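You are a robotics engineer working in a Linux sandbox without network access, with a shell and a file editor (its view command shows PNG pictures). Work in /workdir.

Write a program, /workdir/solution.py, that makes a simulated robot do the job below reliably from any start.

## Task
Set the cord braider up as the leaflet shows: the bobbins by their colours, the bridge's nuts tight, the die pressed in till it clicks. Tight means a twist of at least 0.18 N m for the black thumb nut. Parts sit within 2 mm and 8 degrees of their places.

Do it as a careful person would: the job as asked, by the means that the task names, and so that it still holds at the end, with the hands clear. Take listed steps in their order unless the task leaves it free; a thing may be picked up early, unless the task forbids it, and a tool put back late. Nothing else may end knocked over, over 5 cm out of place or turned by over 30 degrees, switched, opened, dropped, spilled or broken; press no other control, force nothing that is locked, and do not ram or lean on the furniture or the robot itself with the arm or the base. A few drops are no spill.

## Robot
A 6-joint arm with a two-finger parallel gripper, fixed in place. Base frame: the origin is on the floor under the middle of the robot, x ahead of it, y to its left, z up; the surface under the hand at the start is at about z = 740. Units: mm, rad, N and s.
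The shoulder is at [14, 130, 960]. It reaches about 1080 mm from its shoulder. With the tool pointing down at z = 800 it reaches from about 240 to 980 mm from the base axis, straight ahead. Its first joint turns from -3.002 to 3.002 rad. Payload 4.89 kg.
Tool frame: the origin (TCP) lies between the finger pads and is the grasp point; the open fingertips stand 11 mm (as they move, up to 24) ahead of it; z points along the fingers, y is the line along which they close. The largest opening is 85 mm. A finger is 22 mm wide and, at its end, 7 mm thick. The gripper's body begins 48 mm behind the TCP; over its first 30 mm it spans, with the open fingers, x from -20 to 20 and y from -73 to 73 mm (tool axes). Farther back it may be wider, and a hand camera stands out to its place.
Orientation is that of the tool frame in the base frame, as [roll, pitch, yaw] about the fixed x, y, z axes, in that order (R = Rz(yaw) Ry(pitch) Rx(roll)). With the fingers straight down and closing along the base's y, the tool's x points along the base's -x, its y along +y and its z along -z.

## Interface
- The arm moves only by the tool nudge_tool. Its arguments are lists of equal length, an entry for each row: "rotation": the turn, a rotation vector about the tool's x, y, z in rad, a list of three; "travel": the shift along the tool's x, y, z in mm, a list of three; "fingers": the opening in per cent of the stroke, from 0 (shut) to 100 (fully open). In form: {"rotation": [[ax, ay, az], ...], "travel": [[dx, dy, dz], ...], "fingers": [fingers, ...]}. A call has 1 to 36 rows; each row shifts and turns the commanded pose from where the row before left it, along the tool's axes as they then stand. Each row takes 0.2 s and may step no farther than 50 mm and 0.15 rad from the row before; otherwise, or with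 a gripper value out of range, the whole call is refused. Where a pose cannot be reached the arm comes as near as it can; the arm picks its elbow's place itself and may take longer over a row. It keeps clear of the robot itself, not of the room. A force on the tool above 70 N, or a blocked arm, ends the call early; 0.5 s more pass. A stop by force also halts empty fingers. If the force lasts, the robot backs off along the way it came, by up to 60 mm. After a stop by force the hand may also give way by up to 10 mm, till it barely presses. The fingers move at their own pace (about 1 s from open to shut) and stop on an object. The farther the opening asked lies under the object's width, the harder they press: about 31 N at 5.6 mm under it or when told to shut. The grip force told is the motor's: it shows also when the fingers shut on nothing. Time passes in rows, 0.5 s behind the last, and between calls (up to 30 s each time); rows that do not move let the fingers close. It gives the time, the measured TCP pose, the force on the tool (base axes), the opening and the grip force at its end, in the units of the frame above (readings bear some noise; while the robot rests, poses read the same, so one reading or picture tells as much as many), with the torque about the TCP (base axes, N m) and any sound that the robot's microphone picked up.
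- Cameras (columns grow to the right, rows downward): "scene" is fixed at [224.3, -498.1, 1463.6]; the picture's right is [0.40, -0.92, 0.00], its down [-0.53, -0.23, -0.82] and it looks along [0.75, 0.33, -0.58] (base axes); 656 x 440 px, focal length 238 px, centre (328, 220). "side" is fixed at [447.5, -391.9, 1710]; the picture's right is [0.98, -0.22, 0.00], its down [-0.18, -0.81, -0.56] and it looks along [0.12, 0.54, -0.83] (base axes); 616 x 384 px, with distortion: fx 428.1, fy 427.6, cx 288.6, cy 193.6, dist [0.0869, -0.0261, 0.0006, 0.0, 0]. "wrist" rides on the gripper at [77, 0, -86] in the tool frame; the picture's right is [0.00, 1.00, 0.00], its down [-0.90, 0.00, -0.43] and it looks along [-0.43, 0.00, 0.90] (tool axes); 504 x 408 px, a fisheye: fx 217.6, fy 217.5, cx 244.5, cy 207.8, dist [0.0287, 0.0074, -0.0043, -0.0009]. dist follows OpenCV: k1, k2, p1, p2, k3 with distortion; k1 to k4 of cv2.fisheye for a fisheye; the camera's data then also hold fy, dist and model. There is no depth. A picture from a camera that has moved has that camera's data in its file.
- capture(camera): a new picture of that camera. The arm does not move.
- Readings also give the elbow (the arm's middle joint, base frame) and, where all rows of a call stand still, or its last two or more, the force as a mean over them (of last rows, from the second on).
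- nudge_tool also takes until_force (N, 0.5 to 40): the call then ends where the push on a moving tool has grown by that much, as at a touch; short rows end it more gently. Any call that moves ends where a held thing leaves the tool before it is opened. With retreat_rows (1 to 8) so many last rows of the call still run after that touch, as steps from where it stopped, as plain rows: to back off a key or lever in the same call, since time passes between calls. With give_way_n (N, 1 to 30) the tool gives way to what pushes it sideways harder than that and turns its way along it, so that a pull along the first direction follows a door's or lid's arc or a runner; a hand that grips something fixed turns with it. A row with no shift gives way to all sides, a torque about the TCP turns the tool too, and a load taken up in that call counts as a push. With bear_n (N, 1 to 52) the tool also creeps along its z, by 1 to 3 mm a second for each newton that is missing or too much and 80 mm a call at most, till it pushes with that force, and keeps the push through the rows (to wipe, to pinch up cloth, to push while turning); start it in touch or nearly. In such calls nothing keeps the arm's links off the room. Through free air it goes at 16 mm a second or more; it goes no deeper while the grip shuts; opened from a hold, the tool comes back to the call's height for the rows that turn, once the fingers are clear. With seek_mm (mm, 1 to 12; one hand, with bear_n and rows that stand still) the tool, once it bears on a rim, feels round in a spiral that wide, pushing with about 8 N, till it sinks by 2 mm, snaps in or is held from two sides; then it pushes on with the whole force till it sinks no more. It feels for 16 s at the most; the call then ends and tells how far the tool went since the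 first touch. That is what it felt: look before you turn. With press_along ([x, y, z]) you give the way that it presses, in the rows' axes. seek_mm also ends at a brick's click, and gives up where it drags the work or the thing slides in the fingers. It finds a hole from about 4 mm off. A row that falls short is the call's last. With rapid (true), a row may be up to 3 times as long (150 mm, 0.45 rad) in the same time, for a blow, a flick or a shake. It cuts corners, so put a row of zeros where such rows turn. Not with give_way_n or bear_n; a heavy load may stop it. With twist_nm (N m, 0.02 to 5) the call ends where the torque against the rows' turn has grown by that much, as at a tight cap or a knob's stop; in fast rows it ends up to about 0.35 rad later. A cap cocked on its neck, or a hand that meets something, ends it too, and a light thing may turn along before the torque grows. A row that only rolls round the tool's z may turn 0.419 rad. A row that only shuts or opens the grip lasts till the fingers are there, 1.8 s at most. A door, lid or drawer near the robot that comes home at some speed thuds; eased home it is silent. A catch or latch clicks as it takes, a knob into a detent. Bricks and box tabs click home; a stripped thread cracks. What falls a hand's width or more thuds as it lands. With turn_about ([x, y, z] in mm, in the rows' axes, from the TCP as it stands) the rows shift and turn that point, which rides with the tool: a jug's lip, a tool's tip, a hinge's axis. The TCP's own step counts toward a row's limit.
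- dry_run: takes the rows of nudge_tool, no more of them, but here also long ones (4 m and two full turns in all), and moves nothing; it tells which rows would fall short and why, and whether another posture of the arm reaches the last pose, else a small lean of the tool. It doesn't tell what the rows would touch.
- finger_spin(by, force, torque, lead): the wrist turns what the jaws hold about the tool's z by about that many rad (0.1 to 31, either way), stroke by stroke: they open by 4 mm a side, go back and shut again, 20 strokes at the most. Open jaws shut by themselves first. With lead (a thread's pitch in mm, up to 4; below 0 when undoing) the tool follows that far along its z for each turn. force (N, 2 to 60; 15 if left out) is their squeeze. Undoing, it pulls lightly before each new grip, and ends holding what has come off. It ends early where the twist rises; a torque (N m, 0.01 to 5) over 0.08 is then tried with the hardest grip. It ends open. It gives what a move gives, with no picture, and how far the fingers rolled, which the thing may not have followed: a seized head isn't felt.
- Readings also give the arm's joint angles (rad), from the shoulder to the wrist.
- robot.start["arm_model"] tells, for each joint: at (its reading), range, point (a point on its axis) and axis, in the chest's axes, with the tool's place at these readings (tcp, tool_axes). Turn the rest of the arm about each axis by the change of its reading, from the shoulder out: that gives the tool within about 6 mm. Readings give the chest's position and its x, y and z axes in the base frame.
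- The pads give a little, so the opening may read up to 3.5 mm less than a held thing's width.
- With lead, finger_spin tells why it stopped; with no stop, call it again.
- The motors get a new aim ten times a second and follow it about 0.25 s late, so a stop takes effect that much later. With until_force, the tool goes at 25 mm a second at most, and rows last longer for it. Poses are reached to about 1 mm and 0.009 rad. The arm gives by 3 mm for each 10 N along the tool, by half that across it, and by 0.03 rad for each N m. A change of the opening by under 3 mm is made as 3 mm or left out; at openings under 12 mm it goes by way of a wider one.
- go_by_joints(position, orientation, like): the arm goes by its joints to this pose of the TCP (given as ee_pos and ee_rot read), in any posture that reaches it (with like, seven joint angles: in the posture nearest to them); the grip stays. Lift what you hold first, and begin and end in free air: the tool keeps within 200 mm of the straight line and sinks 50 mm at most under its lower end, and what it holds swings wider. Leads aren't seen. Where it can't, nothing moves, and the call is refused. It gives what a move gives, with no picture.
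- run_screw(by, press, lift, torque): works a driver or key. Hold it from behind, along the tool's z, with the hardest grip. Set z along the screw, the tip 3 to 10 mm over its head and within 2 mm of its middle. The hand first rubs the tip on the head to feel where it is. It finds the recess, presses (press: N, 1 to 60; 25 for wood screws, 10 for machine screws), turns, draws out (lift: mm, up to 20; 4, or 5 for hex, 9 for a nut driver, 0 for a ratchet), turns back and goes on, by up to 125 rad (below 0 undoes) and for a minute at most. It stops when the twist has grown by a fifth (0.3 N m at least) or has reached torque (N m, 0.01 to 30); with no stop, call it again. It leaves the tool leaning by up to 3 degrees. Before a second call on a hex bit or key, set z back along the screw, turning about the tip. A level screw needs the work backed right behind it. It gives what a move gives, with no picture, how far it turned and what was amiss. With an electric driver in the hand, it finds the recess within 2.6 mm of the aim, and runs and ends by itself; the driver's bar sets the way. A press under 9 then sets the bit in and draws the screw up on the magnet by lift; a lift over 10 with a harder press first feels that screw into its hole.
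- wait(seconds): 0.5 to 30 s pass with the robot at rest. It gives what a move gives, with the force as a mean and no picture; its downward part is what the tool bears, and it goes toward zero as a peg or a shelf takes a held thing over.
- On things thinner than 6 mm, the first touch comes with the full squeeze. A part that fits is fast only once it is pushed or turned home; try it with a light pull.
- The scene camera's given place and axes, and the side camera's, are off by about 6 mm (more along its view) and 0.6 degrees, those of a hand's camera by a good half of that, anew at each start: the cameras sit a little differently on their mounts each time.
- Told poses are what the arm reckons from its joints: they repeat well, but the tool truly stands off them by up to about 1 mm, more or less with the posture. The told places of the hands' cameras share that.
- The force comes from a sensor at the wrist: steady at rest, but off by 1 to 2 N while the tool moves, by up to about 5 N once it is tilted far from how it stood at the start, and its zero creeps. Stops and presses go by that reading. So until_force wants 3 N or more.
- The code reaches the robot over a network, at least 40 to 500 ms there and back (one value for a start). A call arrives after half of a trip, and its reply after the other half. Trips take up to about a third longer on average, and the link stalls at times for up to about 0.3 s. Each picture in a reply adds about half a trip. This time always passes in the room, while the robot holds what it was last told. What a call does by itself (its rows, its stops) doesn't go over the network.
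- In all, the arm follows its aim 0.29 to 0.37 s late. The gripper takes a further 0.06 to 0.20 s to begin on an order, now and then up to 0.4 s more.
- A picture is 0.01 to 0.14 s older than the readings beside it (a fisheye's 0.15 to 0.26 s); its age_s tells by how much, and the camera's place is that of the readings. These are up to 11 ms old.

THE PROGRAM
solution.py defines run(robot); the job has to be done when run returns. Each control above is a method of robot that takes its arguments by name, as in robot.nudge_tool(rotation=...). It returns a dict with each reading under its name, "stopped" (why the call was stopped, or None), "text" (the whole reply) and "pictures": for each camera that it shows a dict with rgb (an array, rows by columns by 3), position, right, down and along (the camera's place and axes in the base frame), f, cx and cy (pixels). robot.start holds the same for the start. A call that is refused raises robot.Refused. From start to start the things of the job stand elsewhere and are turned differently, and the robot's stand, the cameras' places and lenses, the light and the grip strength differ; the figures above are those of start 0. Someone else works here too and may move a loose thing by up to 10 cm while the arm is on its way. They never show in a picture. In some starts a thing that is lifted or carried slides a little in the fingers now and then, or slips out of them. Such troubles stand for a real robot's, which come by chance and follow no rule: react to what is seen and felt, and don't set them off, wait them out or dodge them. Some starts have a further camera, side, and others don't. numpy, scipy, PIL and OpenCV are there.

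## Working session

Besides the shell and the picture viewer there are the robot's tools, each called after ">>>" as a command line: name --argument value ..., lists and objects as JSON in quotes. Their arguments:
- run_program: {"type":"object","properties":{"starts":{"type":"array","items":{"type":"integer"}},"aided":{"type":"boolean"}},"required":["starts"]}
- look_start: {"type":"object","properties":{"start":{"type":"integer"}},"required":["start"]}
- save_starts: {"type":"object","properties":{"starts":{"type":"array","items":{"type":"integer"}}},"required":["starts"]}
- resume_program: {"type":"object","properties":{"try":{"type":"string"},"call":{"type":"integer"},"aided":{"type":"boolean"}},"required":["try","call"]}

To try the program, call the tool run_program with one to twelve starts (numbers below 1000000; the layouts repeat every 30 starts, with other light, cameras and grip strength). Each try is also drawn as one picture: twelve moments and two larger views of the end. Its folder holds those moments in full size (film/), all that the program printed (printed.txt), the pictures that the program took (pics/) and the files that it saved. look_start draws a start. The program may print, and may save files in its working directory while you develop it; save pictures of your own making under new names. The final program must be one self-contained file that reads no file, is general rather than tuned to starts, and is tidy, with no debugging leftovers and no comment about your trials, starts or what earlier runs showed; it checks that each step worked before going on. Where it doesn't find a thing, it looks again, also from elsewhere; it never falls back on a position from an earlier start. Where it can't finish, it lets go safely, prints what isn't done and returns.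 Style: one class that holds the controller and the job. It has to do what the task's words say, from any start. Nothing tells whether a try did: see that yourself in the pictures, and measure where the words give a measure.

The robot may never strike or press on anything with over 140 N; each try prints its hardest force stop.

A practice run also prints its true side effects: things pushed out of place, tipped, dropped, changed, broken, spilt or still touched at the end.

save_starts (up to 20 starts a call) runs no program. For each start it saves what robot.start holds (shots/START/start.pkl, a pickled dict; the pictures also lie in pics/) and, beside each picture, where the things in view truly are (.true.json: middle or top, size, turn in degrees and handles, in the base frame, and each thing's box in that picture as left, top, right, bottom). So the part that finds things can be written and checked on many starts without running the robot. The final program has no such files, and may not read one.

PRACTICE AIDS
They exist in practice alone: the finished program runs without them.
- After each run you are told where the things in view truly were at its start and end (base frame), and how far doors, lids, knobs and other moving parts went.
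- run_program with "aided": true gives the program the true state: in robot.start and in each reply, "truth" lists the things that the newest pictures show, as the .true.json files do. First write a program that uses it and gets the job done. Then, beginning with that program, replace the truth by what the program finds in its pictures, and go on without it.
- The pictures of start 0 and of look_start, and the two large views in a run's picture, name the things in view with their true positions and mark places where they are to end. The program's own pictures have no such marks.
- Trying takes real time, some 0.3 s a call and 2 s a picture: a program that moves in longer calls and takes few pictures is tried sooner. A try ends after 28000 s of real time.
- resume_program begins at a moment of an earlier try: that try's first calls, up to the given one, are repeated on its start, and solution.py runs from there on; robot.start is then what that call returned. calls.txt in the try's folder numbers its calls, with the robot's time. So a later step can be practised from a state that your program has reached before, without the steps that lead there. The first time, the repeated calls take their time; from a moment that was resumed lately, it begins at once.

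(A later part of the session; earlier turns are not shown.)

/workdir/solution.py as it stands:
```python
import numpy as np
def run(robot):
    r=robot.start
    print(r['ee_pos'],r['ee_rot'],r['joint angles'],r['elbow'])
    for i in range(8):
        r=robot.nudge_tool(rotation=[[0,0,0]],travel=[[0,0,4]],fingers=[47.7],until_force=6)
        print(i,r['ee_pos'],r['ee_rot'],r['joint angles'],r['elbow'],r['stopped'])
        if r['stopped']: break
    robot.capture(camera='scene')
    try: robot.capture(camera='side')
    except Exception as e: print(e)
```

```bash
cd /workdir && cat mk.sh && ./mk.sh && wc -l a_head.py b_job.py dev.py && sed -n 1,420p a_head.py
```

```text
#!/bin/bash
cd /workdir; cat a_head.py b_job.py > core.py
if [ "$1" = final ]; then cp core.py solution.py; else cat core.py dev.py > solution.py; fi
python -m py_compile solution.py
  743 a_head.py
  838 b_job.py
   94 dev.py
 1675 total
"""Sets the cord braider up as its leaflet shows: bobbins, bridge, thumb nuts, die.

Lengths are in mm and poses are 4 x 4 matrices in the robot's base frame. The bench frame has its
origin on the floor under the braider's middle, x toward the leaflet and y to the left.
"""
import contextlib
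import functools
import itertools
import math
from types import SimpleNamespace as Record

import cv2
import numpy as np
from scipy.optimize import least_squares
from scipy.spatial.transform import Rotation

X, Y, Z = np.eye(3)
DOWN = np.diag([-1.0, 1.0, -1.0])

# The braider and its bench.
TABLE, BASE_TOP, DISC, CARRIER_TOP, SPINDLE_TOP = 740.0, 776.0, 780.0, 792.0, 852.0
SHOULDER, STUD_TOP, POST_Y, SPINDLE_RING = 890.0, 912.0, 120.0, 74.0
WALL_Y, NEIGHBOUR_Y, BRIDGE_REST = 374.0, -350.0, 762.0
LEAFLET_LEAN = math.radians(62)
COLOURS = ('scarlet', 'ivory', 'navy', 'lemon')
RESTING_TILTS = dict({colour: (0, 90) for colour in COLOURS}, nut=(0, 40, 90), die=(0, 50, 90))

# Hue as (log red/green, log green/blue) against the grey table, and how far it may stray.
HUES = dict(scarlet=(1.35, -.05, .55, .25), ivory=(.055, .095, .06, .06), navy=(-.08, -.48, .2, .25),
            lemon=(.14, 1.3, .2, .55), bridge=(1.05, .48, .35, .25), wood=(.18, .32, .1, .13),
            green=(-.22, .06, .12, .1), nut=(0, 0, .12, .14), die=(.03, .04, .06, .08),
            paper=(.04, .07, .06, .07))


# ---------------------------------------------------------------- geometry

def turn(vector):
    """Rotation matrices of rotation vectors."""
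    vector = np.asarray(vector, float)
    return Rotation.from_rotvec(vector.reshape(-1, 3)).as_matrix().reshape(vector.shape + (3,))


def frame(position=(0, 0, 0), axes=np.eye(3)):
    """Poses from positions and rotation matrices; both may be stacks."""
    position, axes = np.asarray(position, float), np.asarray(axes, float)
    pose = np.zeros(np.broadcast_shapes(position.shape[:-1], axes.shape[:-2]) + (4, 4))
    pose[..., :3, :3], pose[..., :3, 3], pose[..., 3, 3] = axes, position, 1
    return pose


def shifted(pose, by):
    return frame(pose[..., :3, 3] + by, pose[..., :3, :3])


def carry(pose, points):
    """Points given in a pose's frame, in the outer frame."""
    return np.asarray(points, float) @ np.swapaxes(pose[..., :3, :3], -1, -2) + (
        pose[:3, 3] if pose.ndim == 2 else pose[..., None, :3, 3])


def unit(vector):
    return vector / (np.linalg.norm(vector, axis=-1, keepdims=True) + 1e-9)


def lean_of(axis):
    """The rotation vector that leans the vertical over to the given axis."""
    return unit(np.cross(Z, axis) + 1e-7 * X) * np.arccos(np.clip(axis[..., 2:], -1, 1))


def tilt_of(pose):
    """Degrees between a pose's z and the vertical."""
    return np.degrees(np.arccos(np.clip(pose[..., 2, 2], -1, 1)))


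def lattice(*ranges):
    """All combinations of the given values, one in each row."""
    return np.stack(np.meshgrid(*ranges, indexing='ij'), -1).reshape(-1, len(ranges)).astype(float)


def apart(a, b):
    return float(np.linalg.norm(a[:3, 3] - b[:3, 3]))


# ---------------------------------------------------------------- shapes
# An edge sample holds: point, tangent times length, the normals of its two faces, outward direction.

def circle(radius, z, face, count, hole=False, x=0.0):
    angle = np.arange(count) * 2 * math.pi / count
    radial = np.c_[np.cos(angle), np.sin(angle), 0 * angle]
    flat = np.tile(face * Z, (count, 1))
    step = np.cross(Z, radial) * 2 * math.pi * radius / count
    sides = (flat, -radial) if hole else (radial, radial + flat)
    return np.stack([radial * radius + [x, 0, z], step, flat, *sides], 1)


def box_edges(size, spacing):
    half, rows = np.array(size) / 2, []
    for along, a, b in ((X, Y, Z), (Y, Z, X), (Z, X, Y)):
        length = 2 * half @ along
        count = math.ceil(length / spacing) + 2 if length > 10 else 0
        for i, j, k in itertools.product(range(count), (-1, 1), (-1, 1)):
            point = along * length * ((i + .5) / count - .5) + (j * a + k * b) * half
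            rows.append([point, along * length / count, j * a, k * b, j * a + k * b])
    return np.array(rows)


def turned_shape(steps, bore, rim):
    """A turned part of cylinders (radius, low end, high end), the one it is held by first."""
    low, high = min(s[1] for s in steps), max(s[2] for s in steps)
    edges = [circle(rim, high, 1, 24), circle(rim, steps[0][1], -1, 24),
             circle(bore, high, 1, 10, True), circle(bore, low, -1, 10, True)]
    edges += [circle(r, a, -1, 14) for r, a, _ in steps[1:]]
    walls = [(r, a + (b - a) * (i + .5) / n, (b - a) / n, side) for r, a, b in steps
             for n in [2 + int((b - a) / 8)] for i in range(n) for side in (-1, 1)]
    return Record(edges=np.concatenate(edges), walls=np.array(walls), steps=steps, radius=rim,
                  bore=bore, low=low, high=high)


def flat_shape(size, spacing, holes=()):
    edges = [box_edges(size, spacing)]
    edges += [circle(r, face * size[2] / 2, face, 12, True, x) for x, r in holes for face in (1, -1)]
    return Record(edges=np.concatenate(edges), walls=None, size=size, low=-size[2] / 2, high=size[2] / 2)


BOBBIN = turned_shape([(14, -28, 28)], 4.5, 15)
SHAPES = dict(
    {colour: BOBBIN for colour in COLOURS},
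    nut=turned_shape([(13, -2, 7), (7, -7, -2)], 3.5, 13),
    die=turned_shape([(11, -3, 9), (6, -9, -3)], 2.5, 11),
    bridge=flat_shape((264, 24, 8), 12, [(-POST_Y, 3.8), (0, 6), (POST_Y, 3.8)]),
    bobbin_board=flat_shape((255, 116, 8), 20),
    bridge_board=flat_shape((280, 100, 8), 20),
    leaflet=flat_shape((300, 420, .5), 20),
    plan=flat_shape((69, 84, .1), 8, [(0, 32)]))
PAINT = dict(bobbin_board='wood', bridge_board='wood', leaflet='paper', plan='green')


def reach_down(kind, poses):
    """How far a turned part's lowest point lies under its middle."""
    shape, up = SHAPES[kind], poses[..., 2, 2]
    side = np.sqrt(np.maximum(1 - up ** 2, 0))
    steps = [(shape.radius, *shape.steps[0][1:])] + shape.steps[1:]
    return np.max([r * side - z * up for r, *ends in steps for z in ends], 0)


def fingertip(opening):
    """How far the fingertips stand ahead of the TCP."""
    return 24 - 13.5 * (max(opening - 15, 0) / 70) ** 2


def hand_boxes(opening):
    """The gripper as boxes (lowest corner, highest corner) in the tool frame."""
    tip, pad = fingertip(opening), opening / 2
    links = 66 + 8 * (opening / 85) ** 3
    half = np.array([[(-11, pad, tip - 38), (11, pad + 7, tip)],
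                     [(-11, pad + 7, tip - 38), (11, pad + 13, tip - 6)],
                     [(-14, pad, tip - 60), (14, pad + 31, tip - 38)],
                     [(-20, 0, -105), (20, links, tip - 58)]])
    return np.concatenate([half, np.sort(half * [1, -1, 1], 1)])


# ---------------------------------------------------------------- pictures

def lens(view, rays):
    """Pixels of rays given in the camera's axes."""
    x, y, z = np.moveaxis(rays, -1, 0)
    r = np.sqrt(x * x + y * y) + 1e-6
    k = view.dist
    if view.fisheye:
        t = np.arctan2(r, z)
        t2 = np.minimum(t * t, 2.5)
        gain = t * (1 + t2 * (k[0] + t2 * (k[1] + t2 * (k[2] + t2 * k[3])))) / r
    else:
        z = np.maximum(z, .2 * r)
        t2 = np.minimum((r / z) ** 2, 1.2)
        gain = (1 + t2 * (k[0] + t2 * k[1])) / z
    return np.stack([view.cx + view.f * gain * x, view.cy + view.fy * gain * y], -1).astype(np.float32)


def project(view, points):
    return lens(view, (points - view.pose[:3, 3]) @ view.pose[:3, :3])


def sample(image, pixels):
    """The image's values at pixels of shape (rows, columns, 2); zero outside it."""
    return cv2.remap(image, pixels, None, cv2.INTER_LINEAR)


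def make_view(picture):
    pose = frame(picture['position'], np.c_[picture['right'], picture['down'], picture['along']])
    rgb = np.asarray(picture['rgb'], np.float32)
    return Record(rgb=rgb, told=pose, pose=pose, f=picture['f'], fy=picture.get('fy', picture['f']),
                  cx=picture['cx'], cy=picture['cy'], fisheye=picture.get('model') == 'fisheye',
                  dist=[float(k) for k in picture.get('dist', [0] * 4)],
                  clear=np.ones(rgb.shape[:2], np.float32), layers={})


def mask_hand(view, tool, opening):
    """Marks what lies outside the fisheye's circle or behind the gripper."""
    lit = cv2.morphologyEx((view.rgb.max(2) > 12).astype(np.uint8), cv2.MORPH_OPEN, np.ones((3, 3)))
    clear = np.zeros_like(lit)
    cv2.fillConvexPoly(clear, cv2.convexHull(cv2.findNonZero(lit)), 1)
    clear = cv2.erode(clear, np.ones((13, 13)), borderValue=0)
    for low, high in hand_boxes(opening):
        corners = lattice(*np.linspace(low - .7, high + .7, 4).T)
        outline = cv2.convexHull(project(view, carry(tool, corners)).round().astype(np.int32))
        cv2.fillConvexPoly(clear, outline, 0)
    view.clear = clear.astype(np.float32)


def shaded(view, spheres, point=None):
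    """A view without what the spheres (x, y, z, r) cover; with a point, only those in front of it count."""
    eye, clear = view.pose[:3, 3], view.clear.copy()
    ranges = np.linalg.norm(spheres[:, :3] - eye, axis=1)
    front = ranges < (np.inf if point is None else np.linalg.norm(point - eye))
    for pixel, radius in zip(project(view, spheres[front, :3]), spheres[front, 3] * view.f / ranges[front]):
        cv2.circle(clear, (int(pixel[0] * 4), int(pixel[1] * 4)), int(radius * 4.4 + 4), 0, -1, shift=2)
    balance(view)
    return Record(**dict(vars(view), clear=clear))


def balance(view):
    """The picture in units of the table's grey, and its brightness against the surroundings."""
    if 'grey' not in view.layers:
        logs = np.log(view.rgb[(view.clear > 0) & (view.rgb.min(2) > 45)][::7] + 4)
        hues = logs - logs.mean(1, keepdims=True)
        cast = np.median(hues, 0) if getattr(view, 'cast', None) is None else view.cast
        for width in (.08, .04, .03):
            plain = np.abs(hues - cast).max(1) < width
            cast = np.median(hues[plain], 0) if plain.any() else cast
        level = np.median(logs[plain].mean(1)) if plain.any() else logs.mean()
        grey = ((view.rgb + 4) / np.exp(cast + level)).astype(np.float32)
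        light = np.where(view.clear > 0, grey[..., :2].mean(2), 1)
        around = cv2.medianBlur(np.clip(light[::2, ::2] * 100, 1, 255).astype(np.uint8), 41)
        view.layers['grey'] = grey
        view.layers['light'] = np.log(light * 100 / cv2.resize(around, light.shape[::-1]))
    return view.layers['grey'], view.layers['light']


def likeness(view, paint):
    """For each pixel, from 0 to 1, how much it looks like the given paint."""
    if view.layers.get('paint') != paint:
        grey, light = balance(view)
        logs = np.log(cv2.GaussianBlur(grey, (0, 0), .8))
        rg, gb, rg_width, gb_width = HUES[paint]
        off = (((logs[..., 0] - logs[..., 1] - rg) / rg_width) ** 2
               + ((logs[..., 1] - logs[..., 2] - gb) / gb_width) ** 2)
        like = 1 / (1 + off ** 2)
        if paint == 'nut':
            like *= np.clip((-light - .2) / .3, 0, 1)
        if paint == 'die':
            like *= np.clip((light + .02) / .2, 0, 1)
        view.layers.update(paint=paint, like=like.astype(np.float32))
    return view.layers['like']


def blurred(view, paint, pixels):
    """The balanced picture and its likeness to a paint, smoothed for edges so many pixels wide."""
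    if view.layers.get('blur') != (paint, pixels):
        stack = np.dstack([balance(view)[0], likeness(view, paint)])
        view.layers.update(blur=(paint, pixels), stack=cv2.GaussianBlur(stack, (0, 0), .55 * pixels))
    return view.layers['stack']


def outline(shape, eye):
    """Edge points seen from eyes (in the shape's frame): sight lines, normals, lengths, silhouette flags."""
    edges = np.broadcast_to(shape.edges, (len(eye),) + shape.edges.shape)
    if shape.walls is not None:
        radius, z, length, side = shape.walls.T
        spread = np.arccos(np.minimum(radius / (np.hypot(eye[:, :1], eye[:, 1:2]) + 1e-6), 1))
        angle = np.arctan2(eye[:, 1:2], eye[:, :1]) + side * spread
        radial = np.stack([np.cos(angle), np.sin(angle), 0 * angle], -1)
        toward = np.broadcast_to(eye[:, None], radial.shape)
        walls = [radial * radius[:, None] + np.outer(z, Z), 0 * radial + np.outer(length, Z),
                 toward, -toward, radial]
        edges = np.concatenate([edges, np.stack(walls, 2)], 1)
    point, step, face_a, face_b, outward = np.moveaxis(edges.astype(np.float32), 2, 0)
    sight = unit(point - eye[:, None].astype(np.float32))
    a, b = np.einsum('nki,nki->nk', sight, face_a) < 0, np.einsum('nki,nki->nk', sight, face_b) < 0
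    seen = a | b
    if shape.walls is not None:
        under = shape.steps[0][1] - point[..., 2]
        hit = point[..., :2] + sight[..., :2] * (under / np.minimum(sight[..., 2], -1e-3))[..., None]
        seen &= ~((under > .1) & (np.hypot(hit[..., 0], hit[..., 1]) < shape.radius))
    normal = np.cross(step, sight)
    length = np.linalg.norm(normal, axis=-1)
    normal *= (np.sign(np.einsum('nki,nki->nk', normal, outward)) / (length + 1e-6))[..., None]
    hole = np.einsum('nki,nki->nk', face_a, face_b) > .9
    return sight, normal, length * seen, (a != b) | hole


def evidence(view, kind, poses, width):
    """For each pose, the outline's length in view and how much of it the picture bears out."""
    axes = poses[:, :3, :3]
    eye = np.einsum('nji,nj->ni', axes, view.pose[:3, 3] - poses[:, :3, 3])
    sight, normal, length, silhouette = outline(SHAPES[kind], eye)
    pixels = max(1, round(width * view.f / np.linalg.norm(eye[0])))
    stack = blurred(view, PAINT.get(kind, kind), pixels)
    to_camera = (np.swapaxes(axes, 1, 2) @ view.pose[:3, :3]).astype(np.float32)
    sight, normal = sight @ to_camera, normal @ to_camera * (pixels / view.f)
    inner, outer = lens(view, sight - normal), lens(view, sight + normal)
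    length = length * sample(view.clear, inner) * sample(view.clear, outer)
    inner, outer = sample(stack, inner), sample(stack, outer)
    contrast = np.linalg.norm(inner[..., :3] - outer[..., :3], axis=-1)
    edge = contrast / (contrast + .2)
    paint = np.where(silhouette, inner[..., 3] - outer[..., 3], (inner[..., 3] + outer[..., 3] - 2) / 4)
    return length.sum(1), (length * (edge + .5 * paint)).sum(1)


def merit(views, kind, poses, width):
    total = 0
    for view in views:
        length, borne = evidence(view, kind, poses, width)
        total = total + borne - .58 * length
    return total


def support(views, kind, pose):
    """How well the pictures bear one pose out: about 0.1 for nothing there, over 0.4 for a match."""
    length, borne = np.sum([evidence(view, kind, pose[None], .5) for view in views], 0)[:, 0]
    return float(borne / (length + 20))


def freedom(shifts=(), turns=()):
    """The ways in which a fit may move a pose; each vector's length is the first spread."""
    return np.array([np.r_[s, 0, 0, 0] for s in shifts] + [np.r_[0, 0, 0, t] for t in turns], float)


def refine(views, kind, pose, ways, widths=(3, 1.5, .5)):
    """Moves a pose along the given ways till its outline fits the pictures; gives it with its merit."""
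    random = np.random.default_rng(0)
    mean, spread = np.zeros(len(ways)), np.eye(len(ways))

    def poses_at(amounts):
        twist = amounts @ ways
        return frame(pose[:3, 3] + twist[:, :3], turn(twist[:, 3:]) @ pose[:3, :3])

    for width in widths:
        for _ in range(4):
            amounts = random.multivariate_normal(mean, spread, 20 * len(ways))
            amounts[0] = mean
            best = amounts[np.argsort(-merit(views, kind, poses_at(amounts), width))[:3 * len(ways)]]
            spread = .35 * spread + .65 * (best - mean).T @ (best - mean) / len(best)
            mean = best.mean(0)
    poses = poses_at(mean[None])
    return poses[0], float(merit(views, kind, poses, widths[-1])[0])


def paint_map(views, paint, points, blur=1.0):
    """The mean likeness to a paint at points (rows, columns, 3) over the views that show them well."""
    total, count = 0, .3
    for view in views:
        pixels, rays = project(view, points), points - view.pose[:3, 3]
        weight = sample(view.clear, pixels) * np.minimum(-unit(rays)[..., 2] / .8, 1) ** 4
        total = total + weight * sample(cv2.GaussianBlur(likeness(view, paint), (0, 0), blur), pixels)
        count = count + weight
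    return (total / count).astype(np.float32)


def find_rectangle(image, pitch, size, hole=0.0):
    """Score, place (mm from the map's first cell) and turn of a rectangle in a map of rows along x."""
    cells = np.arange(-int(math.hypot(*size) / 2 / pitch) - 8, int(math.hypot(*size) / 2 / pitch) + 9) * pitch
    x, y = np.meshgrid(cells, cells, indexing='ij')
    best = (-1.0, None, None)
    for angle in np.radians(np.arange(0, 180, 4)):
        beyond = np.maximum(abs(x * math.cos(angle) + y * math.sin(angle)) - size[0] / 2,
                            abs(y * math.cos(angle) - x * math.sin(angle)) - size[1] / 2)
        inside = (beyond < 0) & (np.hypot(x, y) >= hole)
        outside = (beyond > 8) & (beyond < 30) | (np.hypot(x, y) < hole - 10)
        scores = cv2.filter2D(image, -1, (inside / inside.sum() - outside / outside.sum()).astype(np.float32),
                              borderType=cv2.BORDER_CONSTANT)
        cell = np.unravel_index(scores.argmax(), scores.shape)
        if scores[cell] > best[0]:
            best = float(scores[cell]), np.array(cell) * pitch, angle
    return best


def best_views(views, point, count):
    """The nearest views that show a point and its surroundings."""
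    around = point + lattice((-12, 12), (-12, 12), (0,))[None]
    ranks = []
    for view in views:
        ray = point - view.pose[:3, 3]
        shown = sample(view.clear, project(view, around)).mean()
        ranks.append(np.linalg.norm(ray) * (2 + unit(ray)[2]) / max(shown, .01) if shown > .4 else np.inf)
    return [views[i] for i in np.argsort(ranks)[:count] if ranks[i] < np.inf]


def axis_choices(kind):
    """Leans that cover all ways in which a turned part can lie."""
    leans = [np.zeros(3)]
    for tilt in np.radians(np.arange(22.5, 91 if kind in COLOURS else 181, 22.5)):
        count = max(1, round(14 * math.sin(tilt)))
        leans += [tilt * turn(Z * 2 * math.pi * i / count) @ X for i in range(count)]
    return turn(leans)


def faces_met(shape, eye, rays):
    """Which face of a turned part each ray meets, as weights: each step's end and wall, then the bore."""
    nearest = np.full(rays.shape[:2], np.inf)
    weights = np.zeros(rays.shape[:2] + (4 * len(shape.steps) + 1,), np.float32)
    square, half = (rays[..., :2] ** 2).sum(-1) + 1e-9, rays[..., :2] @ eye[:2]
    for index, (radius, *ends) in enumerate(shape.steps):
        low, high = np.sort((np.reshape(ends, (2, 1, 1)) - eye[2]) / (rays[..., 2] + 1e-9), 0)
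        root = np.sqrt(np.maximum(half ** 2 - square * (eye[:2] @ eye[:2] - radius ** 2), 0))
        enter = np.maximum(low, (-half - root) / square)
        hit = (enter < np.minimum(high, (root - half) / square)) & (enter < nearest)
        x, y, _ = (eye + rays[hit] * enter[hit, None]).T
        wall, bore = enter[hit] > low[hit], np.hypot(x, y) < shape.bore
        nearest[hit], weights[hit] = enter[hit], 0
        weights[hit, 4 * index:4 * index + 4] = np.c_[~wall & ~bore, wall, wall * x / radius, wall * y / radius]
        weights[hit, -1] = bore
    return weights, np.isfinite(nearest)


def shading_misfit(view, kind, pose):
    """How much of the light and shade within a turned part's outline its faces leave unexplained."""
    eye, steps = view.pose[:3, 3], np.arange(-20, 20.1, .5)
    facing = frame(pose[:3, 3], turn(lean_of(unit(eye - pose[:3, 3]))))
    points = carry(facing, lattice(steps, steps, [0])).reshape(len(steps), -1, 3)
```

```bash
cd /workdir && sed -n 420,743p a_head.py
```

```text
    points = carry(facing, lattice(steps, steps, [0])).reshape(len(steps), -1, 3)
    pixels, blur = project(view, points), 1.9 * apart(view.pose, pose) / view.f
    weights, hit = faces_met(SHAPES[kind], carry(np.linalg.inv(pose), eye), (points - eye) @ pose[:3, :3])
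    inside = cv2.GaussianBlur(hit * sample(view.clear, pixels), (0, 0), blur) > .98
    if not inside.any():
        return 0.0
    light = sample(view.rgb, pixels).mean(-1)[inside]
    terms = np.c_[cv2.GaussianBlur(weights, (0, 0), blur)[inside], np.argwhere(inside) / len(steps) - .5]
    return float(((light - terms @ np.linalg.lstsq(terms, light, rcond=.01)[0]) ** 2).sum() / (light.mean() + 4) ** 2)


def fit_part(views, kind, near, tries):
    """Pose of a turned part whose middle lies within about 10 mm of a point, from so many first guesses."""
    size = 5.0 if kind in COLOURS else 3.0
    for _ in range(2):
        poses = frame(near + size * lattice((-1, 0, 1), (-1, 0, 1), (-1, 0, 1)), axis_choices(kind)[:, None])
        poses[..., 2, 3] = np.maximum(poses[..., 2, 3], TABLE + reach_down(kind, poses))
        merits = np.array([merit(views, kind, row, .8 * size) for row in poses])
        seeds = poses[np.arange(len(poses)), merits.argmax(1)]
        ranked = seeds[np.argsort(-merits.max(1))]
        near = ranked[:8, :3, 3].mean(0)
    upright, score = refine(views, kind, seeds[0], freedom(.6 * size * np.eye(3)))
    fits, tried = [(upright, score + .02 * sum(evidence(view, kind, upright[None], .5)[0][0] for view in views))], []
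    for seed in ranked:
        if len(tried) < tries and all(seed[:3, 2] @ axis < .8 for axis in tried):
            tried.append(seed[:3, 2])
            fits.append(refine(views, kind, seed, freedom(.5 * size * np.eye(3), .17 * seed[:3, :2].T)))
    poses = np.array([pose for pose, _ in fits])
    sunk = np.maximum(TABLE + reach_down(kind, poses) - poses[:, 2, 3], 0)
    best = np.argmax([score - 30 * max(depth - 3, 0) - sum(shading_misfit(view, kind, pose) for view in views
                                                           if kind not in COLOURS)
                      for (pose, score), depth in zip(fits, sunk)])
    return shifted(poses[best], Z * sunk[best])


def fit_bridge(views, points):
    """Pose of the bridge from points that look like its paint."""
    random, size = np.random.default_rng(0), SHAPES['bridge'].size
    starts, ends = points[random.integers(len(points), size=(2, 200))]
    rays = points - starts[:, None]
    near = np.linalg.norm(np.cross(rays, unit(ends - starts + .1)[:, None]), axis=-1) < 15
    points = points[near[near.sum(1).argmax()]]
    along = np.linalg.svd(points - points.mean(0), full_matrices=False)[2][0]
    across = unit(np.cross(Z, along))
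    pose = frame(points.mean(0), np.c_[along, across, np.cross(along, across)])
    slides, rises, rolls = lattice(np.arange(-60, 61, 6), (-6, -3, 0, 3), np.radians(np.arange(-60, 91, 30))).T
    seeds = pose @ frame(np.outer(slides, X) + np.outer(rises, Z), turn(np.outer(rolls, X)))
    seed = seeds[merit(views, 'bridge', seeds, size[2] / 2).argmax()]
    x, y, z = seed[:3, :3].T
    ways = freedom([3 * x, 2 * y, 2 * z], [.15 * x, .02 * y, .02 * z])
    pose = refine(views, 'bridge', seed, ways, (3, 2, 1, .5))[0]
    rest = min(BRIDGE_REST, TABLE + size[2] / 2, key=lambda height: abs(height - pose[2, 3]))
    level = frame(np.r_[pose[:2, 3], rest], turn(Z * math.atan2(pose[1, 0], pose[0, 0])))
    level = refine(views, 'bridge', level, freedom([2 * X, 2 * Y], [.01 * Z]), (2, 1, .5))[0]
    return level if support(views, 'bridge', level) > support(views, 'bridge', pose) - .08 else pose


def edge_places(image, pixels, normals, reach, is_line=False):
    """Where along each normal the picture steps down, or shows a dark line; and which ones are clear."""
    steps = np.arange(-reach - 2, reach + 2.01, .25)
    cut = cv2.remap(image, (pixels[:, None] + steps[:, None] * normals[:, None]).astype(np.float32),
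                    None, cv2.INTER_CUBIC)
    line = 2 * (np.minimum(cut[:, 2:-14], cut[:, 14:-2]) - cut[:, 8:-8])
    strength = np.where(np.reshape(is_line, (-1, 1)), line, cut[:, 5:-11] - cut[:, 11:-5])
    top = np.clip(strength.argmax(1), 1, strength.shape[1] - 2)
    a, b, c = (strength[np.arange(len(top)), top + i] for i in (-1, 0, 1))
    offset = steps[8:-8][top] + .25 * np.clip((a - c) / (2 * (a - 2 * b + c) - 1e-9), -1, 1)
    return pixels + offset[:, None] * normals, (b > 12) & (b >= a) & (b >= c)


def trace(view, image, marks, pose, reach):
    """Measures marks (points, tangents, darker sides, line flags), given in a pose, in a picture."""
    points, tangents, darker, is_line = marks
    pixels, along, aside = (project(view, carry(pose, points + d)) for d in (0, tangents, darker))
    normals = unit(along - pixels)[:, ::-1] * [-1, 1]
    normals *= np.sign(((aside - pixels) * normals).sum(1))[:, None]
    places, good = edge_places(image, pixels, normals, reach, is_line)
    return points[good], places[good], normals[good]


def disc_marks():
    """The rim of the braider's disc and the crests of its two wavy tracks."""
    angles = np.radians(np.arange(0, 360, 2.0))
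    crests = angles[abs(np.cos(4 * angles)) > .8]

    def points(ahead):
        a, c = angles + ahead, crests + ahead
        radius = np.r_[105 + 0 * a, SPINDLE_RING + 20 * np.cos(4 * c), SPINDLE_RING - 20 * np.cos(4 * c)]
        return radius[:, None] * np.c_[np.cos(np.r_[a, c, c]), np.sin(np.r_[a, c, c]), 0 * radius]

    here = points(0)
    return here, unit(points(1e-3) - here), unit(here), np.arange(len(here)) >= len(angles)


def pad_marks():
    """Three edges of each rubber pad of the open gripper, in the tool frame."""
    lines = [((-11, 42.8, -22), (-11, 42.8, 5), Y), ((-8, 42.8, 10.6), (8, 42.8, 10.6), -Z),
             ((11, 44.35, -22), (11, 44.35, 6), -Y)]
    rows = np.array([[point * side, unit(np.subtract(b, a)) * side, darker * side]
                     for a, b, darker in lines for side in ([1, 1, 1], [1, -1, 1])
                     for point in np.linspace(a, b, 10)])
    return rows[:, 0], rows[:, 1], rows[:, 2], np.zeros(len(rows), bool)


def lock_disc(view, disc, reach, degrees):
    """Score and pose of the disc's pattern near a guessed pose."""
    pitch = 1.5
    outer, inner = int((115 + reach) / pitch), int(112 / pitch)
    cells = np.arange(-outer, outer + 1) * pitch
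    pixels = project(view, carry(disc, lattice(cells, cells, [0]))).reshape(len(cells), -1, 2)
    image = cv2.remap(np.log(view.rgb.mean(2) + 10), pixels, None, cv2.INTER_LINEAR,
                      borderMode=cv2.BORDER_REPLICATE)
    image = np.clip(cv2.GaussianBlur(image, (0, 0), 3) - image, -.15, .3)
    cells = np.arange(-inner, inner + 1) * pitch
    radius, angle = np.hypot(cells[:, None], cells), np.arctan2(cells, cells[:, None])
    best = (-1.0, disc)
    for yaw in np.radians(np.arange(-degrees, degrees + .1, 2)):
        track = abs(abs(radius - SPINDLE_RING) - 20 * abs(np.cos(4 * (angle - yaw)))) < 2
        pattern = cv2.GaussianBlur((.6 * track + .3 * (radius > 105)).astype(np.float32), (0, 0), .8)
        scores = cv2.matchTemplate(image, pattern - cv2.GaussianBlur(pattern, (0, 0), 3), cv2.TM_CCOEFF_NORMED)
        cell = np.unravel_index(scores.argmax(), scores.shape)
        if scores[cell] > best[0]:
            best = float(scores[cell]), disc @ frame(np.r_[np.array(cell) - outer + inner, 0] * pitch, turn(Z * yaw))
    return best


def calibrate(views, disc):
    """Fits the disc's pose and the wrist camera's true seat; also gives the misfit in pixels."""
    marks, pads = disc_marks(), pad_marks()
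    locks = [(view, *lock_disc(view, disc, 18, 2)) for view in views]
    locks = [lock for lock in locks if lock[1] > .55 * max(lock[1] for lock in locks)]
    used = [view for view, _, _ in locks]
    traces = [trace(view, view.rgb[..., 0], marks, pose, 2.5) for view, _, pose in locks]
    hand = np.median([view.rgb[..., 1] for view in views], 0).astype(np.float32)
    pad_traces = []

    def unpack(x):
        mount = frame(x[4:7], turn(x[7:] / 200))
        for view in views:
            view.pose = view.told @ mount
        return disc @ frame(x[:3], turn(Z * x[3] / 100)), mount

    def misfit(x):
        pose = unpack(x)[0]
        sets = [(v, pose, t) for v, t in zip(used, traces)] + [(views[0], views[0].tool, t) for t in pad_traces]
        errors = [((project(view, carry(p, points)) - places) * normals).sum(1)
                  for view, p, (points, places, normals) in sets]
        return np.concatenate(errors + [x[4:] * .05, [pose[2, 3] - DISC]])

    def slopes(x):
        return np.stack([misfit(x + .1 * e) - misfit(x - .1 * e) for e in np.eye(10)], 1) / .2

    x = np.zeros(10)
    for reach in (2.5, 1.5, 1.25, 1.25):
        fit = least_squares(misfit, x, slopes, loss='soft_l1', f_scale=.25)
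        x = fit.x
        pose, mount = unpack(x)
        traces = [trace(view, view.rgb[..., 0], marks, pose, reach) for view in used]
        pad_traces = [trace(views[0], hand, pads, views[0].tool, 2 * reach)] * 3
    return pose, mount, float(np.median(abs(fit.fun))) if len(used) >= 4 else math.inf


# ---------------------------------------------------------------- arm and obstacles

def block(pose, low, high, is_round=False):
    low, high = np.array(low, float), np.array(high, float)
    return Record(pose=pose @ frame((low + high) / 2), half=(high - low) / 2, is_round=is_round)


def rod(pose, radius, low, high, x=0.0, y=0.0):
    return block(pose, (x - radius, y - radius, low), (x + radius, y + radius, high), True)


def solids_of(kind, pose):
    shape = SHAPES[kind]
    if shape.walls is None:
        return [block(pose, -np.array(shape.size) / 2, np.array(shape.size) / 2)]
    return [rod(pose, shape.radius, shape.low, shape.high)]


def gaps(centres, radii, solids, horizon=25.0):
    """For spheres of shape (poses, count), each pose's least gap to the solids, up to a horizon."""
    least = np.full(len(centres), horizon)
    low, high = centres.min(0) - radii[:, None], centres.max(0) + radii[:, None]
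    for solid in solids:
        middle, extent = solid.pose[:3, 3], abs(solid.pose[:3, :3]) @ solid.half + horizon
        near = ((low < middle + extent) & (high > middle - extent)).all(1)
        if near.any():
            x, y, z = np.moveaxis(abs((centres[:, near] - middle) @ solid.pose[:3, :3]), -1, 0)
            if solid.is_round:
                out = np.stack([np.hypot(x, y) - solid.half[0], z - solid.half[2]])
            else:
                out = np.stack([x, y, z]) - solid.half[:, None, None]
            gap = np.sqrt((np.maximum(out, 0) ** 2).sum(0)) + np.minimum(out.max(0), 0) - radii[near]
            least = np.minimum(least, gap.min(1))
    return least


def box_spheres(low, high, radius, margin):
    """Spheres (x, y, z, r) that fill a box, with its corners."""
    low, high = np.array(low, float), np.array(high, float)
    radius = min(radius, (high - low).min() / 2)
    counts = np.ceil((high - low - 2 * radius) / (1.6 * radius)).astype(int) + 1
    inner = lattice(*(np.linspace(a + radius, b - radius, n) for a, b, n in zip(low, high, counts)))
    corners = lattice(*zip(low, high))
    return np.r_[np.c_[inner, np.full(len(inner), radius + margin)], np.c_[corners, np.full(8, margin)]]


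def spheres_of(solids):
    """Spheres (x, y, z, r) that fill the solids."""
    sets = [(solid.pose, box_spheres(-solid.half, solid.half, 15, 0)[:-8]) for solid in solids]
    return np.concatenate([np.c_[carry(pose, spheres[:, :3]), spheres[:, 3]] for pose, spheres in sets])


@functools.lru_cache
def hand_spheres(opening):
    """The gripper and its camera as spheres in the tool frame, each with its safety margin."""
    tip, pad = fingertip(opening), opening / 2
    inner, outer = np.array([0, pad + 7.7, tip - 44.5]), np.array([0, pad + 25.7, tip - 51])
    swing = math.asin(37 / 57.5) - math.asin((pad - 5.5) / 57.5) - .12
    pivot = np.array([0, 30.6, -84])
    knuckle = pivot + 31.7 * np.array([0, math.cos(swing), math.sin(swing)])
    links = [((0, 13.2, -78), inner, 20), (inner, outer, 14), (outer, knuckle, 14), (knuckle, pivot, 14)]
    half = np.concatenate(
        [box_spheres(*box, 3.5, .5) for box in hand_boxes(opening)[:2]]
        + [np.c_[np.linspace(a, b, 7) + x * X, np.full(7, 9.0)] for a, b, width in links
           for x in np.linspace(6 - width, width - 6, width // 5)])
    return np.concatenate([half, half * (1, -1, 1, 1), box_spheres((-20, -30, -85), (20, 30, -50), 14, 1),
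                           box_spheres((-58, -18, -124), (-30, 18, -87), 14, 3),
                           box_spheres((30, -15, -120), (96, 15, -84), 15, 3),
                           [(0, 0, z, 45) for z in (-115, -135, -160, -185, -210, -235)], [(0, 0, -268, 50)]])


@functools.lru_cache
def arm_spheres():
    """Wrist and forearm as spheres: how far each lies along the five ways of a posture, and its radius."""
    rows = [(134, k, 0, 0, 0, 45) for k in (-112, -80, -50, -20, 12)]
    rows += [(134 + 20 * math.cos(a), 35, 20 * math.sin(a), 0, 0, 24) for a in np.radians(np.arange(0, 360, 45))]
    rows += [(k, 0, 0, 0, 0, 45) for k in (100, 75, 45, 15, -12)]
    rows += [(7, 0, 0, k, 0, 45 + k / 25) for k in range(35, 390, 35)]
    rows += [(out, 0, 0, k, min(20 + k / 20, 40 + k), 24) for k in range(-20, 300, 18) for out in (-36, -12, 14, 40)]
    return np.array(rows)


def posture(tools, shoulder):
    """For tool poses: base and roll joint angles, spare reach, the forearm's end and the ways from it."""
    ahead = tools[:, :3, 2]
    wrist = tools[:, :3, 3] - 242 * ahead - shoulder
    swing = np.arctan2(wrist[:, 1], wrist[:, 0]) - np.arcsin(134 / np.maximum(np.hypot(*wrist.T[:2]), 135))
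    side = np.c_[-np.sin(swing), np.cos(swing), 0 * swing]
    offset = unit(np.cross(side, ahead))
    roll = np.arctan2((np.cross(offset, tools[:, :3, 0]) * ahead).sum(1), (offset * tools[:, :3, 0]).sum(1))
    end = wrist + 100 * offset - 134 * side
    span = np.linalg.norm(end, axis=1, keepdims=True)
    along = (425 ** 2 - 392 ** 2 + span ** 2) / (2 * span)
    elbow = unit(end) * along + np.cross(unit(end), side) * np.sqrt(np.maximum(425 ** 2 - along ** 2, 0))
    spare = np.minimum(814 - span[:, 0], (end * np.cross(side, Z)).sum(1) - 170)
    back = unit(elbow - end)
    ways = np.stack([side, offset, np.cross(side, offset), back, np.cross(back, side)], 1)
    return Record(swing=swing, roll=roll, spare=spare, end=end + shoulder, ways=ways)


def between(start, goal, shoulder, via=()):
    """Tool poses, a row apart, from one pose by some points to another, rolling as the wrist allows."""
    ends = np.array([start, goal])
    leans = lean_of(-ends[:, :3, 2])
    level = turn(-leans) @ ends[:, :3, :3] @ DOWN
    yaws, arm = np.arctan2(level[:, 1, 0], level[:, 0, 0]), posture(ends, shoulder)
    wanted = (arm.swing[1] - arm.swing[0]) - (arm.roll[1] - arm.roll[0])
    yaw = wanted + (yaws[1] - yaws[0] - wanted + math.pi) % (2 * math.pi) - math.pi
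    lean = leans[1] - leans[0]
    points = np.array([start[:3, 3], *via, goal[:3, 3]])
    lengths = np.r_[0, np.cumsum(np.linalg.norm(np.diff(points, axis=0), axis=1) + 1e-6)]
    count = math.ceil(max(lengths[-1] / 40, (np.linalg.norm(lean) + abs(yaw)) / .14))
    share = np.arange(1, count + 1)[:, None] / count
    return frame(np.hstack([np.interp(share * lengths[-1], lengths, column) for column in points.T]),
                 turn(leans[0] + share * lean) @ turn(Z * (yaws[0] + share * yaw)) @ DOWN)


def backed(tools, distance):
    return shifted(tools, -distance * tools[..., :3, 2])


# Each family of grips holds: tool poses in the part's frame, their costs, the least tilt in degrees at
# which each can set the part down, whether it can seat the part, and the width between the fingers.

def side_grips(kind, step):
    """Grips across a turned part's axis, each at a height on it and with the fingertips a depth beyond."""
    shape, bobbin = SHAPES[kind], kind in COLOURS
    holds = ([(14, 12, 0), (14, 5, 1), (0, 12, 1.5), (0, 5, 2.5), (22, 6, 3), (8, 2, 5), (20, 0, 8), (14, -7, 10)]
             if bobbin else [(sum(shape.steps[0][1:]) / 2, depth, cost)
                             for depth, cost in ((6, 0), (4, 1), (2.5, 2), (1, 4)) if kind == 'nut' or depth < 6])
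    spins, pitches, which = lattice(np.arange(0, 360, 2 * step), np.arange(-180, 180, step), range(len(holds))).T
    heights, depths, costs = np.array(holds)[which.astype(int)].T
    axes = turn(np.outer(np.radians(spins), Z)) @ turn(np.outer(np.radians(pitches), Y)) @ DOWN
    ends = np.where(bobbin & (abs(pitches) > 90), -1, 1)
    grips = frame(np.outer(ends * heights, Z) + (depths - fingertip(2 * shape.radius))[:, None] * axes[:, :, 2], axes)
    pitches, tilts = np.where(ends < 0, 180 - abs(pitches), abs(pitches)), np.full(len(grips), math.inf)
    for tilt in RESTING_TILTS[kind][::-1]:
        lean, rest = np.radians(abs(pitches - tilt)), frame(axes=turn(Y * math.radians(tilt)))
        corner = reach_down(kind, rest) + heights * rest[2, 2] - depths * np.cos(lean) - 11 * np.sin(lean)
        tilts[(lean < math.radians(66 if bobbin else 53)) & (corner > 1.2)] = tilt
    costs = costs + np.where(tilts > 0, 10 + np.minimum(tilts, 180) / 5, 0) + (pitches / 35) ** 2
    costs[(depths <= 0) & ((pitches < 20) | (pitches > 45))] = math.inf
    return Record(grips=grips, costs=costs, tilts=tilts, width=2 * shape.radius,
                  seats=(tilts == 0) & (depths > 0 if bobbin else pitches < 1))


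def end_grips():
    """Grips on a lying bobbin's two ends."""
    width = BOBBIN.high - BOBBIN.low
    spins, rolls, depths = lattice((0, math.pi), np.radians(np.arange(-180, 180, 5)), (9, 5, 1, -3)).T
    axes = turn(np.outer(rolls, Z)) @ turn(X * math.pi / 2) @ turn(np.outer(spins, Z))
    return Record(grips=frame((depths - fingertip(width))[:, None] * axes[:, :, 2], axes), costs=(9 - depths) / 3,
                  tilts=np.full(len(axes), 90), width=width, seats=np.zeros(len(axes), bool))


def bridge_grips():
    """Grips across the bridge's middle, best leaning so that the camera sees one end."""
    width = SHAPES['bridge'].size[1]
    spins, pitches, depths = lattice((0, math.pi), np.radians(np.arange(-45, 46, 2.5)), (7.5, 6, 4.5, 3, 2, 0)).T
    axes = turn(np.outer(spins, Z)) @ turn(np.outer(pitches, Y)) @ DOWN
    return Record(grips=frame((depths - fingertip(width))[:, None] * axes[:, :, 2], axes), width=width,
                  costs=5 * abs(pitches - .3) + (7.5 - depths) / 1.5, tilts=0 * spins, seats=np.ones(len(axes), bool))
```

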